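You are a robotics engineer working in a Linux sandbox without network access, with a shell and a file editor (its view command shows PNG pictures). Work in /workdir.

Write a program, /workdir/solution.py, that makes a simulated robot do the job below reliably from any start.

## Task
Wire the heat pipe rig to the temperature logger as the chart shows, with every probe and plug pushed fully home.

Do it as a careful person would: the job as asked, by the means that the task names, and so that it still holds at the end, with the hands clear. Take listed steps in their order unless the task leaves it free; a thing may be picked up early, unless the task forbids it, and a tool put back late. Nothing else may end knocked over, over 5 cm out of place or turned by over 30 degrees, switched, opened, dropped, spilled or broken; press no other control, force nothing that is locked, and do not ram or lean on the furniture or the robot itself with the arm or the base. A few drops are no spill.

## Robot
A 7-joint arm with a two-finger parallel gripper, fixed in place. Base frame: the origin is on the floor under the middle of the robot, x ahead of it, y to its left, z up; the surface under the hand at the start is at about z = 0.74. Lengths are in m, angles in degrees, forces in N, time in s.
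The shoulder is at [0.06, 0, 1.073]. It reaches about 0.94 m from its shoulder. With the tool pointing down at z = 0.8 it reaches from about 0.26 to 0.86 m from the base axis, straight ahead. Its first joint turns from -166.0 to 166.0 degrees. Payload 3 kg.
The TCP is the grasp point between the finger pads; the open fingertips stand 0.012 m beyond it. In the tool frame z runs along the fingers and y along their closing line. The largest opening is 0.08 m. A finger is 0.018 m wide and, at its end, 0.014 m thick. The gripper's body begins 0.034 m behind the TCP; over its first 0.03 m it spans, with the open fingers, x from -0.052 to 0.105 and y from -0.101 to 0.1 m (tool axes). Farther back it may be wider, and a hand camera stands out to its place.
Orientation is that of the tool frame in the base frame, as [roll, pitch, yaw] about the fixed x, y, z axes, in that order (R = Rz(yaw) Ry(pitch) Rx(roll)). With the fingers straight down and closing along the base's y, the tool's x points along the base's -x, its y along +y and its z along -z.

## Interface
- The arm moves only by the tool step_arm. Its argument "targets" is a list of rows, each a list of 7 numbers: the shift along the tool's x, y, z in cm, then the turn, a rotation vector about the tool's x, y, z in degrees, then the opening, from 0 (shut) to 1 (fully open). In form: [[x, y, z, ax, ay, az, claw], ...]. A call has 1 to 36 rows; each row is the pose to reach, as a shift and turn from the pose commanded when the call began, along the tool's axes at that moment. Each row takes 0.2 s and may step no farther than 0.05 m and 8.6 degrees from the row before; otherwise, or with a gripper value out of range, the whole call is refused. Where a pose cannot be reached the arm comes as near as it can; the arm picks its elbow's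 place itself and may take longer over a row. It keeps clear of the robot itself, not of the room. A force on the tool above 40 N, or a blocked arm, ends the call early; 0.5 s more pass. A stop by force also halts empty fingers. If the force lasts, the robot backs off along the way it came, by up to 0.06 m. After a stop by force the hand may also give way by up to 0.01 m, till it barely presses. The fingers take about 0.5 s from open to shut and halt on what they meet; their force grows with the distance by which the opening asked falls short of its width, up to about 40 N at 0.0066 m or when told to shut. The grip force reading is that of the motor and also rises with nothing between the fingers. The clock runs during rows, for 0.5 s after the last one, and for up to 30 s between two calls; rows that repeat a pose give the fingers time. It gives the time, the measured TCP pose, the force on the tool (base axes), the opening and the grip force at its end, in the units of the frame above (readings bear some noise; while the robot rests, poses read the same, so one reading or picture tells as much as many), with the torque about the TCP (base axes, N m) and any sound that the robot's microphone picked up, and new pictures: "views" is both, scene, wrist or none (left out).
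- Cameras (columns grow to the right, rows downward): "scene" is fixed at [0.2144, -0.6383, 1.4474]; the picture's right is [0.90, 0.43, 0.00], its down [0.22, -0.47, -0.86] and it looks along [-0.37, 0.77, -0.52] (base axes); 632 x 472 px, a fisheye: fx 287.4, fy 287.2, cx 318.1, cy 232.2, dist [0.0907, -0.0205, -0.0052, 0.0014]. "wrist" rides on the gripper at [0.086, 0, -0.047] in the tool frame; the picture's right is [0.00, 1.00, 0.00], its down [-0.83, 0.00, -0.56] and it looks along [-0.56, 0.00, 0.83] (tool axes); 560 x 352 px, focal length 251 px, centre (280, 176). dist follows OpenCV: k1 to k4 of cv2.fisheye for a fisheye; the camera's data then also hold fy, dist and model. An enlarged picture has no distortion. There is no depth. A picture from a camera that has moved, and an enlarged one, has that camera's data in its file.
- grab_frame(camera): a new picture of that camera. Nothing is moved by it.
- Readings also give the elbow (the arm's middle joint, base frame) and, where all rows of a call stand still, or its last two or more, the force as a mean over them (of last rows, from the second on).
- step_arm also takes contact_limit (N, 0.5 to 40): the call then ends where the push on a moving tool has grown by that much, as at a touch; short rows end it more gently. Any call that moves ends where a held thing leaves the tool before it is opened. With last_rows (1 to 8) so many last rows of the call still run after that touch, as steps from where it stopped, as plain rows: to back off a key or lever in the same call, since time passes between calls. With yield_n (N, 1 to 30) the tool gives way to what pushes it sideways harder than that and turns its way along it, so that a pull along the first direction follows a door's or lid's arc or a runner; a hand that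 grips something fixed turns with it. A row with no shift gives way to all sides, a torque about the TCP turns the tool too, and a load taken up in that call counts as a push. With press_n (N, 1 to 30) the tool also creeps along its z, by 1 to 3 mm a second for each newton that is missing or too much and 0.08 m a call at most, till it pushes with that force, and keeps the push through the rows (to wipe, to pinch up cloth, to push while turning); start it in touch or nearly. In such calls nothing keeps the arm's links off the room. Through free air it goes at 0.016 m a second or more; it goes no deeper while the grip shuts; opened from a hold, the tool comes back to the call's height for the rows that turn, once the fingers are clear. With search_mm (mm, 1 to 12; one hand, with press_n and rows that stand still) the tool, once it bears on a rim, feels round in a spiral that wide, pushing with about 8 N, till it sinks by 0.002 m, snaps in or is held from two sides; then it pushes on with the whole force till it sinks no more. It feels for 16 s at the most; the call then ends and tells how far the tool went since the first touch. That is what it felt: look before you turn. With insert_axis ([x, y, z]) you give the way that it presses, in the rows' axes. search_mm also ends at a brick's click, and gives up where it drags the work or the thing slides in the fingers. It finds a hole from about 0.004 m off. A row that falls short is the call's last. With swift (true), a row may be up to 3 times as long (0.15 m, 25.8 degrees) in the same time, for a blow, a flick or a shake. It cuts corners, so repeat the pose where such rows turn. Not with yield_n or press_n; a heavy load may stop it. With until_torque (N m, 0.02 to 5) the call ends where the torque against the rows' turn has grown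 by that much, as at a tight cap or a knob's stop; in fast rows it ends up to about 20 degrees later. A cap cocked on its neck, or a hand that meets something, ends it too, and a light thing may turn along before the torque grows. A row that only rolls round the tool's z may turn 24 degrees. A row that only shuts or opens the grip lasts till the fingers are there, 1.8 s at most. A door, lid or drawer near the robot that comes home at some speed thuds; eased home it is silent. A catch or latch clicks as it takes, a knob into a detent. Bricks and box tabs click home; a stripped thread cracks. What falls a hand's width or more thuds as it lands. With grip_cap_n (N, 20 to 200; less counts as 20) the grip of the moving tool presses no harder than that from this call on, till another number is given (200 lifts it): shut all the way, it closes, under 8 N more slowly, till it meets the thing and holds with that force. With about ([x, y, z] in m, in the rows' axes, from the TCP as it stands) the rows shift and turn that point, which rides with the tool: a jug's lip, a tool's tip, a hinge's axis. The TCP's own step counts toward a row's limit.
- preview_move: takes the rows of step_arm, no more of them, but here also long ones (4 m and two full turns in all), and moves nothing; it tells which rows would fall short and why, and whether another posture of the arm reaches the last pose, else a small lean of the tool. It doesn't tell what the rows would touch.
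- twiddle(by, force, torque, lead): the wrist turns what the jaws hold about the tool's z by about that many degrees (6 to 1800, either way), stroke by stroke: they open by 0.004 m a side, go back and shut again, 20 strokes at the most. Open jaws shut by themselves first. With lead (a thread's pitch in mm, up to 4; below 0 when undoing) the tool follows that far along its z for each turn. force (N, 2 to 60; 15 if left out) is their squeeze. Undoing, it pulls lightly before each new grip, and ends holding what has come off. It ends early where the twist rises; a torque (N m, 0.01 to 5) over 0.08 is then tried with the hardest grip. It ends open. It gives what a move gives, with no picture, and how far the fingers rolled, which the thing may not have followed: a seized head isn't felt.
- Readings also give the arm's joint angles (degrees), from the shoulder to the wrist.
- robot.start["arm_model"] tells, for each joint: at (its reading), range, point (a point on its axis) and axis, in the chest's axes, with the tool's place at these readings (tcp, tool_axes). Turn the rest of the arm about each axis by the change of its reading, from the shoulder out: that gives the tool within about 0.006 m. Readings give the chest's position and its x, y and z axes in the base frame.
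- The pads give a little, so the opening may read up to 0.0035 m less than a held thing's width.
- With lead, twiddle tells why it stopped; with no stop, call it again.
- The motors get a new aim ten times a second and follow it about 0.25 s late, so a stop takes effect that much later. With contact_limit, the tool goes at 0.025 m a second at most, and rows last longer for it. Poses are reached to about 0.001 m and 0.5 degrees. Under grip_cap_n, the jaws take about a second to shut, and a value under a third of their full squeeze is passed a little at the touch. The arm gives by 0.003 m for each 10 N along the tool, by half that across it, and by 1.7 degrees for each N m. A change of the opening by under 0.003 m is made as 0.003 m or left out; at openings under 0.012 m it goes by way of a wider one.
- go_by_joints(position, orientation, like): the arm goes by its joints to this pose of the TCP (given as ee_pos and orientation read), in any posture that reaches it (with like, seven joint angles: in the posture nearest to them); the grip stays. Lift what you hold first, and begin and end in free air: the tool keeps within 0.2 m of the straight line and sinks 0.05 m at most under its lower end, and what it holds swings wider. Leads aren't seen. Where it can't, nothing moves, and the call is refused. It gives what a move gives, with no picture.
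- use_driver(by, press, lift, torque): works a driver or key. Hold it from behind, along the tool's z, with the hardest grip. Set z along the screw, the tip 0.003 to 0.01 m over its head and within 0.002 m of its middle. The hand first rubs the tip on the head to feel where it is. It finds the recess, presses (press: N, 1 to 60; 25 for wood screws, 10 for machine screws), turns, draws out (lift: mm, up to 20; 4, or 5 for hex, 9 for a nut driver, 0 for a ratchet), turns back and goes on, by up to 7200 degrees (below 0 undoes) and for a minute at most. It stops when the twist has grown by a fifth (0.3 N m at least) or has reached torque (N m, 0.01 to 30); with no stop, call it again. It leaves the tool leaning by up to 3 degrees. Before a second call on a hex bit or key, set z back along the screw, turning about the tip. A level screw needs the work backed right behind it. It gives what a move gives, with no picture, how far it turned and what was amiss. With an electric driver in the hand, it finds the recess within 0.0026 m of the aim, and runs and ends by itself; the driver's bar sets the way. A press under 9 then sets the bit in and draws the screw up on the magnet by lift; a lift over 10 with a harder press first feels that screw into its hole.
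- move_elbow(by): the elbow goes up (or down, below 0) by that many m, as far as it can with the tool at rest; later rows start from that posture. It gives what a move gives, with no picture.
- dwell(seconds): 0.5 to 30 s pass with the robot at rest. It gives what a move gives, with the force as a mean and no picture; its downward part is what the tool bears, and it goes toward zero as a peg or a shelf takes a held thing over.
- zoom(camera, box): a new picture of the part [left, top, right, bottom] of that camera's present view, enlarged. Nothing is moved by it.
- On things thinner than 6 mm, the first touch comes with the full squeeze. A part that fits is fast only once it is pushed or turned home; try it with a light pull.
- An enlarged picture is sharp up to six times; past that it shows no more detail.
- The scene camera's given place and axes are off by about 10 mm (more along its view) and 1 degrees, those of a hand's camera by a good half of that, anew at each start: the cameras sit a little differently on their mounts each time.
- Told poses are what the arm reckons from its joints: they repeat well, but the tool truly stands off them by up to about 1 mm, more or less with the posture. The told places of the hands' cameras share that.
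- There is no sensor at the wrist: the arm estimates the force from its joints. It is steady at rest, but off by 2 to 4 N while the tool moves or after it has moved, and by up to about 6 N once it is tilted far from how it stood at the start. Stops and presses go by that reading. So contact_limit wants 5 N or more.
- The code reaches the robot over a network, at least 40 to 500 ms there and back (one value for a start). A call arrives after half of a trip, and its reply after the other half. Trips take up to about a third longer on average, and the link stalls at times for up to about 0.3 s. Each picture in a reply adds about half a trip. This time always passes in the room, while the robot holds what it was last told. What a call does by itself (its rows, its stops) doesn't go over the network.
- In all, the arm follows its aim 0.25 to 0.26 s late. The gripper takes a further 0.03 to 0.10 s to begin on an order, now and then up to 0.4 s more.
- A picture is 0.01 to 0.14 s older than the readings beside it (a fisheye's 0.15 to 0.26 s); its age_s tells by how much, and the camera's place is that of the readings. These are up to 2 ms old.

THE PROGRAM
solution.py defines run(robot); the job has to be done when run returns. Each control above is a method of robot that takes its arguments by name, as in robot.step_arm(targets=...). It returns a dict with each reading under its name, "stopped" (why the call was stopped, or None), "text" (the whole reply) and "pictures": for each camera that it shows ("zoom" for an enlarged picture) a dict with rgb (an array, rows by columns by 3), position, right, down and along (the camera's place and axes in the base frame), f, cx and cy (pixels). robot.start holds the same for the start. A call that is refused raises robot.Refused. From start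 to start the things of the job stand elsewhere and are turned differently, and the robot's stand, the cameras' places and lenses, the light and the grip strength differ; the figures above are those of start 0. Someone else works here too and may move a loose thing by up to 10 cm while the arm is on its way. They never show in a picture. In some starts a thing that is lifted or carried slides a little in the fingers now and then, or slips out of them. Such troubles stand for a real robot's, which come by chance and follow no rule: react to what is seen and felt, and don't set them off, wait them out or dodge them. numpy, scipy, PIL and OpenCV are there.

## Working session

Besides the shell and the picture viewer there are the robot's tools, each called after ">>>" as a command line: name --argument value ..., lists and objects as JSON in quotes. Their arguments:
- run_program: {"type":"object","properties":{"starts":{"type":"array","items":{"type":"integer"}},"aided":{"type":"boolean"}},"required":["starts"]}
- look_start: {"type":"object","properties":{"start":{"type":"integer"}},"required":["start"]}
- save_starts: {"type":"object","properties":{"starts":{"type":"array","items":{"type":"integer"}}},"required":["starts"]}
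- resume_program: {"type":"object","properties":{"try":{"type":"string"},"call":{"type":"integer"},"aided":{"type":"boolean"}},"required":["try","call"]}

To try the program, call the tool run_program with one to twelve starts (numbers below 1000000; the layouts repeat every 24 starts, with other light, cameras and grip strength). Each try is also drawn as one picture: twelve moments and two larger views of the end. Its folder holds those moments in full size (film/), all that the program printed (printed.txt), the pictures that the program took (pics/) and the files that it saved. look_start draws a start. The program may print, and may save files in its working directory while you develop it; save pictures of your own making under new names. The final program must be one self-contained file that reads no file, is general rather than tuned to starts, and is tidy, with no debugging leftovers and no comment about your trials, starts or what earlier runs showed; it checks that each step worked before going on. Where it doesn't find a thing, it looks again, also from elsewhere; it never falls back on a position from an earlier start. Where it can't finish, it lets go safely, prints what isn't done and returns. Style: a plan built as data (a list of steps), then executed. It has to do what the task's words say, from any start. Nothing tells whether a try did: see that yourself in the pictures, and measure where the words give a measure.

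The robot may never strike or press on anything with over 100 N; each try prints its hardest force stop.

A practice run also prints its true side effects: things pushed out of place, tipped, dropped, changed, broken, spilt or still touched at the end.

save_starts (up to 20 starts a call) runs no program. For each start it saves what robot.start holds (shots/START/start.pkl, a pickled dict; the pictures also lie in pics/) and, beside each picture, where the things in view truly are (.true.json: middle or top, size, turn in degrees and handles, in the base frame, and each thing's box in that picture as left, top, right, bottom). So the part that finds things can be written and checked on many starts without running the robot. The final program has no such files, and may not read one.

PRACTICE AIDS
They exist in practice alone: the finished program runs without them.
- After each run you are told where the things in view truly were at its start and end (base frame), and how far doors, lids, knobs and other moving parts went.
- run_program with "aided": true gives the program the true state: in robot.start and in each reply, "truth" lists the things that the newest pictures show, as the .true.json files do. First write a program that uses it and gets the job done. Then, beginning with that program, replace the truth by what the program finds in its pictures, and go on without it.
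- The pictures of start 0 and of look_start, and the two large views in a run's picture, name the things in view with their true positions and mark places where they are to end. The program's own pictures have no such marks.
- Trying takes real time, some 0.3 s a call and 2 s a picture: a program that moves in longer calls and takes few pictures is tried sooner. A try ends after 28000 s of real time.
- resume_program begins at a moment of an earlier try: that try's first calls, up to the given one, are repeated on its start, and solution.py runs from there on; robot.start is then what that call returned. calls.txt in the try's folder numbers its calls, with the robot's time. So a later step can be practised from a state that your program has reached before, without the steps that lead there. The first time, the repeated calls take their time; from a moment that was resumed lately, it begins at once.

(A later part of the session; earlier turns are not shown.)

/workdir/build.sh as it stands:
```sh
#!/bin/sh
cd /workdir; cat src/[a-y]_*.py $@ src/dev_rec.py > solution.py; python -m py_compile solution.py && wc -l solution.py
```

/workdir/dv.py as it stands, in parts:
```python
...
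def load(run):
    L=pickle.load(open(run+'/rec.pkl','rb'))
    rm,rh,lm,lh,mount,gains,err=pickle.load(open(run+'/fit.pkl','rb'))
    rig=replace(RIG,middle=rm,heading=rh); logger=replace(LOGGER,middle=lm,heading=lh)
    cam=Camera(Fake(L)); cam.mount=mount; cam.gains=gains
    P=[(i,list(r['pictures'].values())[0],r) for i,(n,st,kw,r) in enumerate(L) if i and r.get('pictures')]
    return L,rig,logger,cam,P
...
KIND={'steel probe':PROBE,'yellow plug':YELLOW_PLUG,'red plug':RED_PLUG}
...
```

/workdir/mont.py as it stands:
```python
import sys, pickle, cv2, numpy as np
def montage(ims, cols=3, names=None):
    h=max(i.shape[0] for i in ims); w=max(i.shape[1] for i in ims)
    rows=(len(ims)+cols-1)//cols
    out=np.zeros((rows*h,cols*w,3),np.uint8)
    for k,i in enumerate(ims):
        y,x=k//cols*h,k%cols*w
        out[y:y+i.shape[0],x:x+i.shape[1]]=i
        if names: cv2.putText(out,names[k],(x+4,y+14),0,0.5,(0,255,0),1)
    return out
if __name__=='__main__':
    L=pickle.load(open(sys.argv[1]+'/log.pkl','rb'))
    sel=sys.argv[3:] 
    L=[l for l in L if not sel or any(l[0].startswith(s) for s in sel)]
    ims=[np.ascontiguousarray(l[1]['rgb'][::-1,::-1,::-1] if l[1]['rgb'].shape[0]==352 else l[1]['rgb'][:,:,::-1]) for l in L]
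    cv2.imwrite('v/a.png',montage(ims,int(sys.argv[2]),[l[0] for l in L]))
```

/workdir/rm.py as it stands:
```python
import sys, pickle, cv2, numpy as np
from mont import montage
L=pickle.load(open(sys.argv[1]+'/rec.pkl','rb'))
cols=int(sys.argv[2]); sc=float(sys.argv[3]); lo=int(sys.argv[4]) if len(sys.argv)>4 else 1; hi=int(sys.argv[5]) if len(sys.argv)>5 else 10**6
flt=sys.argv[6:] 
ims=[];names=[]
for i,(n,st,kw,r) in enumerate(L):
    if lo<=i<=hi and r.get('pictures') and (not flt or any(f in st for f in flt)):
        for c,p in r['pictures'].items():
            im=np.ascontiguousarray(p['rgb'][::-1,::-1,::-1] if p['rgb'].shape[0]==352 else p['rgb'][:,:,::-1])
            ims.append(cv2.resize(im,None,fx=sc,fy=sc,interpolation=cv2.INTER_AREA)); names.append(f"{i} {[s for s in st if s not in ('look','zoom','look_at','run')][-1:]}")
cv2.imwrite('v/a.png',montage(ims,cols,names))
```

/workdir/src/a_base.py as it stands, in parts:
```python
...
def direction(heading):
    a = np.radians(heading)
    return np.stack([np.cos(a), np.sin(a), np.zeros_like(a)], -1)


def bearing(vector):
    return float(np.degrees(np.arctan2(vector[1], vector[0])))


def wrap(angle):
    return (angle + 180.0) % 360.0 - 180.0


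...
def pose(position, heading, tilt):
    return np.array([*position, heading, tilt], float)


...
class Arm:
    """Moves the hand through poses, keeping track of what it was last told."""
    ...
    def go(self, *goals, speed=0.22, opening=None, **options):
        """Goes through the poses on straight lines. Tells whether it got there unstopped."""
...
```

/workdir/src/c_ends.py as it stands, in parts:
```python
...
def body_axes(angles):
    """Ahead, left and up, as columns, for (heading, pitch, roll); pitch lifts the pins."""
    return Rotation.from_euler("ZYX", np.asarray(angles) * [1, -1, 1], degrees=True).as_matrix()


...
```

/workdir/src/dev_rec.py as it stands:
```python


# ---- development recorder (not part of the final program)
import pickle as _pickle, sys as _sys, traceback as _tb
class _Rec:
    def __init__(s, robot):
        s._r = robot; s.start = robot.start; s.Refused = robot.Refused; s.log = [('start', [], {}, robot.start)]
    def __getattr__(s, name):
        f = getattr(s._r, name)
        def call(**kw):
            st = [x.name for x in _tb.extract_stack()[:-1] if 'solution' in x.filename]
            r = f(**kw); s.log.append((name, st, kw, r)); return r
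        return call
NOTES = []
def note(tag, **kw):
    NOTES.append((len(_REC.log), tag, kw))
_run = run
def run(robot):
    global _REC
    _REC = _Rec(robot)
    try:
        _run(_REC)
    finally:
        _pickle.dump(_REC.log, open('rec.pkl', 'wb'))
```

```bash
cd /workdir; cat > lg.py <<'EOF'
"""lg.py RUN lo hi : one line per call"""
import sys,pickle,numpy as np
L=pickle.load(open(sys.argv[1]+'/rec.pkl','rb')); lo=int(sys.argv[2]); hi=int(sys.argv[3]) if len(sys.argv)>3 else len(L)
if lo<0: lo+=len(L)
skip=('run','send','go','move','call','look','zoom','look_at','travel','handle','connect')
for i in range(lo,min(hi,len(L))):
    n,st,kw,r=L[i]
    if n in('zoom','grab_frame') and 'panorama' in st and n=='zoom': continue
    s=f"{i} {n[:9]} {'>'.join(x for x in st if x not in skip)[-34:]}"
    if 'ee_pos' in r:
        s+=f" t{r['t']} {r['ee_pos']} {r['orientation']} F{r['contact_force']} w{r['grip_width']}"
        if '-j' in sys.argv: s+=f" J{r['joint angles']}"
        for k in r:
            if k.startswith(('out of','heard','the tool went','mean')): s+=f" | {k[:14]}: {r[k]}"
        if r['stopped']: s+=' | '+r['stopped'][:90]
    print(s)
EOF
python lg.py runs/010_start2 -16 999 -j | cut -c1-330; ls runs/010_start9/film | head -20
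```

```text
205 zoom pick_up
206 step_arm pick_up t276.2 [0.4639, 0.3378, 0.782] [179.9, 23.1, -40.1] F[-0.9, 1.7, 0.2] w0.0293 J[24.9, 30.2, 10.8, 124.8, 29.8, 35.6, -131.3]
207 step_arm pick_up t277.8 [0.4637, 0.3377, 0.7601] [179.9, 23.1, -40.1] F[-0.6, 4.1, 0.6] w0.0293 J[24.6, 33.4, 11.2, 123.8, 30.1, 33.4, -132.3]
208 step_arm pick_up>grip t279.2 [0.4637, 0.3377, 0.7602] [179.9, 23.1, -40.1] F[-0.5, 4.2, 0.9] w0.0148 J[24.6, 33.4, 11.2, 123.8, 30.1, 33.4, -132.3] | mean force: [-0.58, 4.2, 0.77]
209 step_arm pick_up t280.8 [0.4639, 0.3378, 0.8255] [179.9, 23.1, -40.1] F[-2.3, 2.8, -0.9] w0.0148 J[24.1, 24.3, 11.3, 126.2, 28.2, 39.8, -128.7]
210 step_arm insert t283.9 [0.5522, 0.3331, 0.8256] [179.8, 23.0, -134.9] F[-1.4, 2.9, -1.3] w0.0151 J[41.9, 28.6, -1.8, 126.3, 54.0, 3.6, -58.0]
211 zoom insert
212 step_arm insert t286.0 [0.5868, 0.3684, 0.7932] [179.8, 23.0, -134.9] F[-0.3, 1.4, -1.5] w0.0151 J[45.6, 38.4, -5.7, 114.9, 53.1, 6.3, -55.2]
213 zoom insert
214 step_arm insert>press t290.4 [0.5991, 0.3789, 0.795] [179.8, 21.1, -135.1] F[-1.4, 0.8, -1.8] w0.0151 J[49.9, 40.2, -11.2, 111.6, 48.2, 11.1, -48.4] | mean force: [-5.51, -3.04, -1.15] | the tool went : [0.0047, 0.0048, 0.001] | stopped in row 10: it sank and bears again, or is held from two sides; the commanded pose 
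215 step_arm insert t292.6 [0.5521, 0.3336, 0.8237] [179.9, 22.8, -134.9] F[-1.0, 1.9, -0.6] w0.0148 J[43.5, 29.0, -3.3, 126.0, 54.8, 4.0, -58.3]
216 step_arm put_aside t294.9 [0.5033, 0.2849, 0.769] [179.9, 22.7, -134.9] F[-1.0, 2.8, 1.2] w0.0148 J[28.2, 34.0, 13.1, 122.3, 111.5, -4.7, -119.9]
217 step_arm put_aside t296.3 [0.5025, 0.2862, 0.7635] [179.7, 23.2, -134.8] F[-1.1, 2.4, 3.1] w0.0148 J[31.7, 34.4, 9.3, 121.8, 114.7, -2.5, -122.0] | stopped in row 2: the force on the tool changed by as much as was asked; the commanded pos
218 step_arm put_aside>let_go>grip t297.5 [0.5028, 0.2858, 0.7626] [-179.7, 23.2, -134.6] F[0.8, 0.5, -1.5] w0.0238 J[33.1, 34.5, 7.9, 121.5, 116.0, -2.3, -123.1] | mean force: [1.0, 0.65, -1.69]
219 step_arm put_aside>let_go t298.9 [0.5036, 0.2861, 0.8221] [-179.7, 23.2, -134.6] F[-0.8, 3.0, -0.7] w0.0238 J[-0.4, 35.0, 44.6, 123.9, 104.0, -20.0, -120.8]
220 step_arm survey t300.6 [0.5137, 0.2704, 0.9261] [-179.7, 18.7, -134.6] F[0.5, 3.2, -2.4] w0.0795 J[3.8, 25.7, 31.7, 107.3, 163.5, -32.9, -182.0] | out of reach, : row 4 (row 4: joint 5, 6 at its end (1 is at the shoulder); short by 0.045 m and 6.0 degrees)
00_0s.png
01_26s.png
02_54s.png
03_86s.png
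04_114s.png
05_150s.png
06_191s.png
07_243s.png
08_306s.png
09_408s.png
10_505s.png
11_615s.png
```

View /workdir/runs/010_start9/film.png

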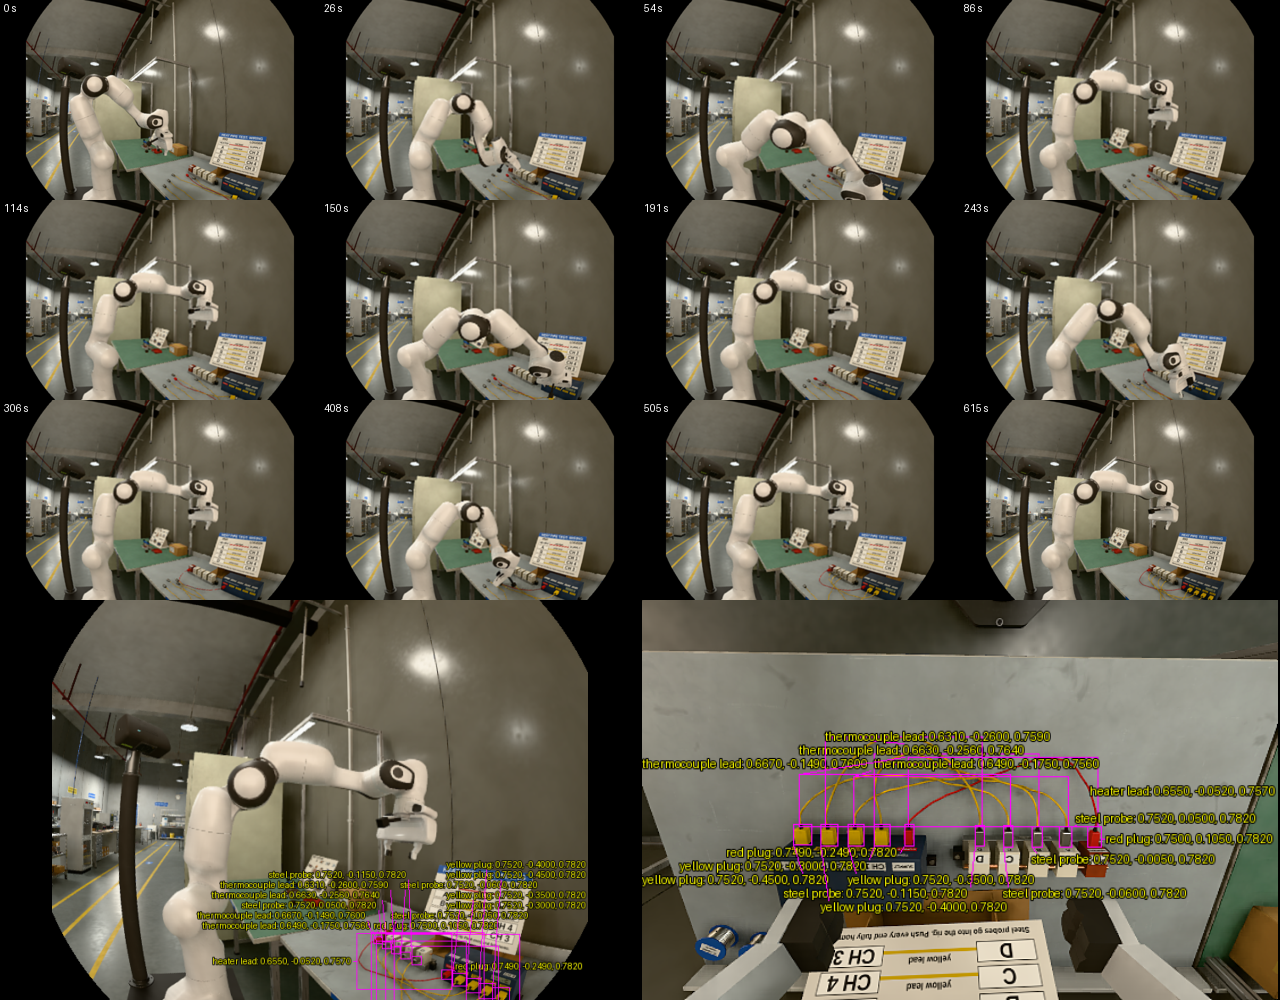

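```bash
cd /workdir; cat > ins.py <<'EOF'
"""per insertion: true plug pose relative to TCP (ahead, left, up mm; tilt)"""
from dv import *
def rel(r,Lr=None):
    p=np.array(r['ee_pos']); A=Rotation.from_euler('xyz',r['orientation'],degrees=True).as_matrix(); h=bearing(A[:,1])-90
    T=[t for t in r.get('truth',[]) if t['name'] in KIND]
    if not T: return '-'
    t=min(T,key=lambda t:np.linalg.norm(np.array(t['centre'])-p)); d=(np.array(t['centre'])-p)@body_axes([h,0,0])*1000
    if t['name']!='red plug': d[0]-=2
    return f"({d[0]:4.1f},{d[1]:4.1f},{d[2]:5.1f}) p{t.get('tilt',0)-90:+d} y{wrap(t['yaw']+90-h):+.0f}"
for run in sys.argv[1:]:
    L=pickle.load(open(run+'/rec.pkl','rb')); print(run)
    for i,(n,st,kw,r) in enumerate(L):
        if 'press' in st:
            prev=[j for j in range(i) if 'ee_pos' in L[j][3]]
            g=[j for j in prev if 'grip' in L[j][1] and 'pick_up' in L[j][1]][-1]
            nx=[j for j in range(i+1,len(L)) if 'ee_pos' in L[j][3]][0]
            print(i,'grip',rel(L[g][3]),'front',rel(L[prev[-1]][3]),'in',rel(r),'tilt',r['orientation'][1],r.get('heard'),'dt',round(r['t']-L[prev[-1]][3]['t'],1),'J6',r['joint angles'][5],'F',np.round(np.linalg.norm(r['contact_force'])))
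EOF
python ins.py runs/010_start2 runs/010_start9 runs/010_start3
```

```text
runs/010_start2
80 grip ( 4.8, 0.1, -9.6) p-10 y-1 front ( 4.5, 0.6, -9.0) p-10 y+0 in ( 3.7, 0.3, -9.0) p-12 y-0 tilt 20.6 None dt 10.1 J6 7.9 F 2.0
106 grip (10.3, 0.8,-13.0) p+0 y+1 front ( 9.9, 0.1,-12.5) p+0 y+1 in ( 9.3, 0.6,-13.3) p-1 y+0 tilt 21.0 snap dt 4.6 J6 5.2 F 4.0
129 grip ( 5.4,-0.3,-11.6) p+0 y+1 front ( 5.4, 0.2,-11.3) p+0 y+0 in ( 5.2, 0.9,-11.5) p-2 y+0 tilt 20.8 snap dt 4.2 J6 21.5 F 2.0
151 grip ( 7.2,-0.3, -6.6) p+0 y+0 front ( 6.6, 0.5, -6.7) p+0 y+1 in ( 6.8, 0.3, -6.7) p+0 y+0 tilt 22.5 snap dt 4.9 J6 5.1 F 2.0
193 grip ( 3.7,-0.3,-11.2) p+0 y-0 front ( 4.2, 0.1,-11.2) p+0 y-0 in ( 4.2, 0.6,-11.6) p-1 y-0 tilt 21.9 snap dt 4.3 J6 31.6 F 3.0
214 grip ( 5.1, 0.4,-12.2) p+0 y+0 front ( 4.9, 1.0,-12.2) p+0 y+1 in ( 4.4, 0.9,-12.0) p-2 y+1 tilt 21.1 None dt 4.4 J6 11.1 F 2.0
runs/010_start9
154 grip ( 5.0, 0.1, -6.5) p+0 y-1 front ( 6.0,-0.3, -6.4) p+0 y-0 in ( 6.7,-0.5, -6.2) p-1 y-0 tilt 22.0 snap dt 5.1 J6 9.5 F 3.0
177 grip ( 7.2, 0.4,-10.6) p+0 y-0 front ( 6.5,-1.3,-11.4) p+0 y-0 in ( 6.5,-1.0,-11.8) p-1 y-1 tilt 21.5 snap dt 5.1 J6 15.2 F 2.0
217 grip ( 6.3,-0.8,-10.6) p+0 y-1 front ( 7.7,-0.5, -9.7) p+1 y-1 in ( 7.0,-0.5, -9.7) p+0 y+0 tilt 21.7 snap dt 16.6 J6 9.9 F 2.0
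241 grip ( 8.4, 0.2,-10.8) p+0 y+2 front ( 6.8,-1.2,-11.2) p+0 y+1 in ( 6.9,-0.6,-11.6) p-1 y-0 tilt 21.7 snap dt 5.8 J6 23.6 F 3.0
262 grip ( 4.1, 0.3,-10.7) p+0 y-0 front ( 5.7,-1.5,-10.0) p+0 y+1 in ( 4.9,-0.4,-10.7) p-1 y-0 tilt 21.8 snap dt 4.8 J6 11.5 F 2.0
286 grip ( 6.0, 0.4, -6.5) p+0 y+0 front ( 5.1,-0.9, -7.2) p+0 y-0 in ( 5.3,-0.7, -7.0) p+0 y-1 tilt 22.4 snap dt 5.1 J6 17.4 F 2.0
308 grip ( 6.0,-0.7, -6.9) p+0 y-0 front ( 7.0,-0.6, -5.7) p+0 y+1 in ( 6.3,-0.6, -6.4) p-1 y-0 tilt 22.0 snap dt 5.1 J6 10.4 F 3.0
331 grip ( 4.1,-1.3, -6.4) p+0 y+0 front ( 4.0,-1.0, -5.9) p+1 y+0 in ( 3.6,-0.2, -5.9) p+0 y-0 tilt 22.1 snap dt 4.9 J6 34.4 F 3.0
352 grip ( 3.6,-0.8, -7.3) p+0 y-0 front ( 4.5,-0.5, -6.4) p+0 y+0 in ( 4.3,-0.5, -6.8) p-1 y-0 tilt 22.1 snap dt 5.0 J6 16.6 F 2.0
376 grip ( 7.1,-0.1, -6.4) p+0 y+0 front ( 5.3,-1.5, -6.8) p+0 y-0 in ( 4.9,-0.5, -7.3) p-1 y-0 tilt 22.1 snap dt 5.1 J6 27.0 F 1.0
runs/010_start3
63 grip ( 4.4, 0.2,-11.9) p+0 y-0 front ( 5.0, 0.1,-11.6) p+0 y-0 in ( 4.0, 0.5,-12.4) p-1 y+0 tilt 21.5 snap dt 5.3 J6 6.8 F 1.0
```

```bash
cd /workdir; python rm.py runs/010_start2 4 0.7 0 999 insert; cp v/a.png v/b.png;  python rm.py runs/010_start3 4 0.7 55 115 pick_up insert; python -c "
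import cv2,numpy as np
a,b=cv2.imread('v/a.png'),cv2.imread('v/b.png'); cv2.imwrite('v/a.png',np.vstack([b,a]))"
```

```text
(no output)
```

View /workdir/v/a.png

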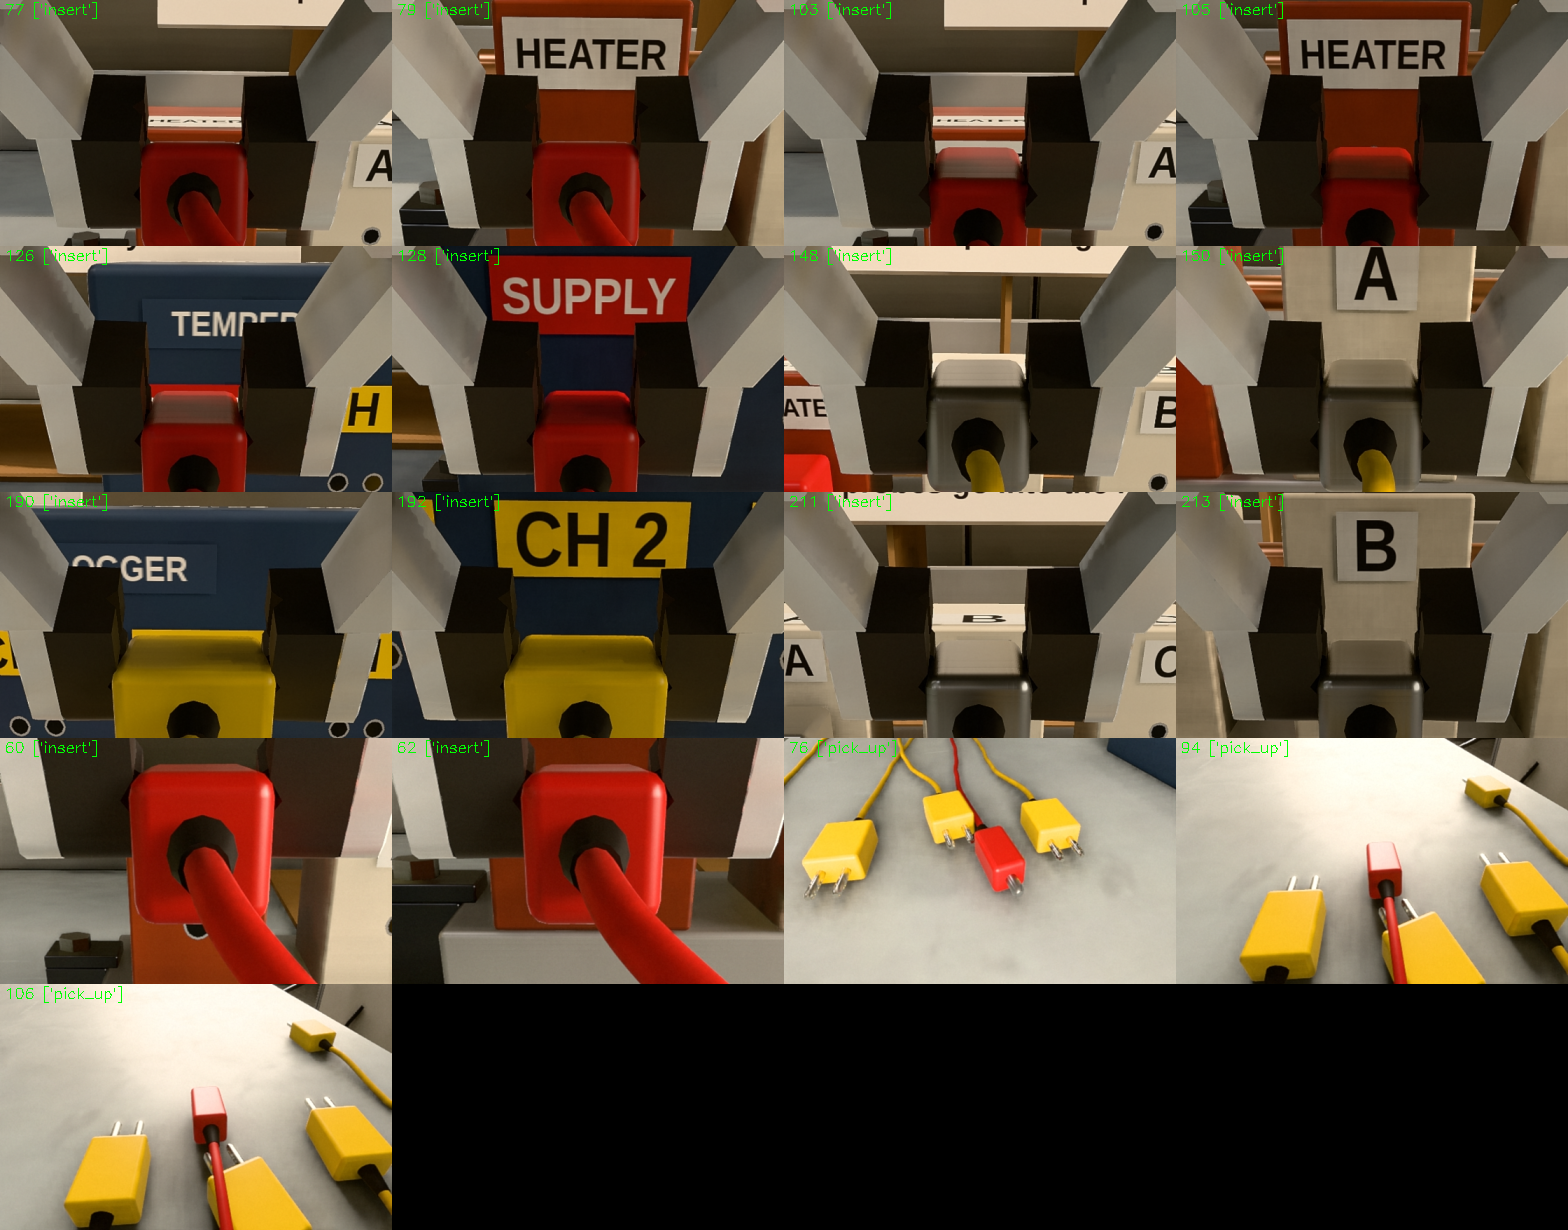

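```bash
cd /workdir; cat > exp7.py <<'EOF'

def run(robot):
    arm = Arm(robot); arm.opening = 0.0
    inward = direction(44.85); p0 = arm.position
    def show(tag):
        r = arm.reading
        print(tag, np.round((arm.position - p0) @ body_axes([44.85, 0, 0]) * 1000, 1), r['orientation'], 'F', np.round(np.array(r['contact_force']) @ body_axes([44.85, 0, 0]), 1), r.get('heard'), (r['stopped'] or '')[:60])
    base = arm.aim.copy(); base[4] = 23
    for d in (0.002, 0.004, 0.005, 0.006, 0.007, 0.008, 0.009, 0.010, 0.011):
        ok = arm.go(pose(base[:3] + d * inward, *base[3:]), speed=0.01); show(f'push {d}')
        if not ok: break
EOF
./build.sh exp7.py; sed -n '214,216p' runs/010_start2/calls.txt
```

```text
1173 solution.py
214 290.4 s step_arm
215 292.6 s step_arm
216 294.9 s step_arm
```

>>> resume_program --try "010_start2" --call 214

```text
start 2: the program ran to its end; ended at 299 s after 9 calls; force stops 0; side effects: wire lead1 a is still touched; picture: runs/011_start2/film.png
truly, at the start (base frame, m): heater lead middle [0.683, 0.245, 0.743]; red plug middle [0.509, 0.438, 0.748], turned 42.0 degrees; red plug middle [0.856, 0.051, 0.748], turned -138.0 degrees; thermocouple lead middle [0.66, 0.171, 0.743]; steel probe middle [0.459, 0.339, 0.748], turned 54.0 degrees; yellow plug middle [0.85, -0.009, 0.748], turned -134.0 degrees; thermocouple lead middle [0.601, 0.264, 0.743]; steel probe middle [0.403, 0.435, 0.748], turned 48.0 degrees; yellow plug middle [0.79, 0.084, 0.748], turned -148.0 degrees; thermocouple lead middle [0.612, 0.113, 0.743]; steel probe middle [0.422, 0.293, 0.748], turned 48.0 degrees; yellow plug middle [0.801, -0.068, 0.748], turned -134.0 degrees; thermocouple lead middle [0.501, 0.206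, 0.743]; steel probe middle [0.347, 0.417, 0.748], turned 36.0 degrees; yellow plug middle [0.656, -0.006, 0.748], turned -144.0 degrees
truly, at the end (base frame, m): heater lead middle [0.583, 0.269, 0.756]; red plug middle [0.526, 0.463, 0.782], turned -45.0 degrees; thermocouple lead middle [0.659, 0.18, 0.751]; steel probe middle [0.606, 0.387, 0.782], turned -45.0 degrees; yellow plug middle [0.842, 0.0, 0.748], turned -133.0 degrees; thermocouple lead middle [0.648, 0.227, 0.763]; steel probe middle [0.567, 0.426, 0.782], turned -45.0 degrees; yellow plug middle [0.85, 0.143, 0.782], turned -45.0 degrees; thermocouple lead middle [0.612, 0.113, 0.743]; steel probe middle [0.422, 0.294, 0.748], turned 48.0 degrees; yellow plug middle [0.801, -0.068, 0.748], turned -134.0 degrees; thermocouple lead middle [0.502, 0.207, 0.743]; steel probe middle [0.347, 0.418, 0.748], turned 42.0 degrees; yellow plug middle [0.655, -0.006, 0.748], turned -144.0 degrees; wiring chart middle [0.834, 0.499, 0.918], turned -45.0 degrees
push 0.002 [-0.3 -0.  -0.6] [180.0, 22.5, -134.9] F [-6.4  4.2 -0.6] None 
push 0.004 [-0.2  0.1 -0.5] [-180.0, 22.3, -135.0] F [-15.9   4.    2.7] None 
push 0.005 [ 0.8  0.  -0.7] [180.0, 22.3, -135.1] F [-16.5   3.    2.5] None 
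push 0.006 [ 1.9  0.2 -0.8] [180.0, 22.3, -135.1] F [-16.2   2.7   2.8] None 
push 0.007 [ 2.6  0.2 -0.8] [180.0, 22.3, -135.1] F [-16.2   2.7   2.8] snap 
push 0.008 [ 3.   0.2 -0.7] [-180.0, 22.3, -135.0] F [-16.3   2.6   2.8] None 
push 0.009 [ 3.5  0.2 -0.7] [-180.0, 22.3, -135.1] F [-18.5   2.9   3.4] None 
push 0.01 [ 3.5  0.2 -0.7] [-180.0, 22.2, -135.1] F [-21.9   3.1   4.1] None 
push 0.011 [ 3.5  0.3 -0.6] [179.9, 22.2, -135.2] F [-24.9   3.    4.6] None
```

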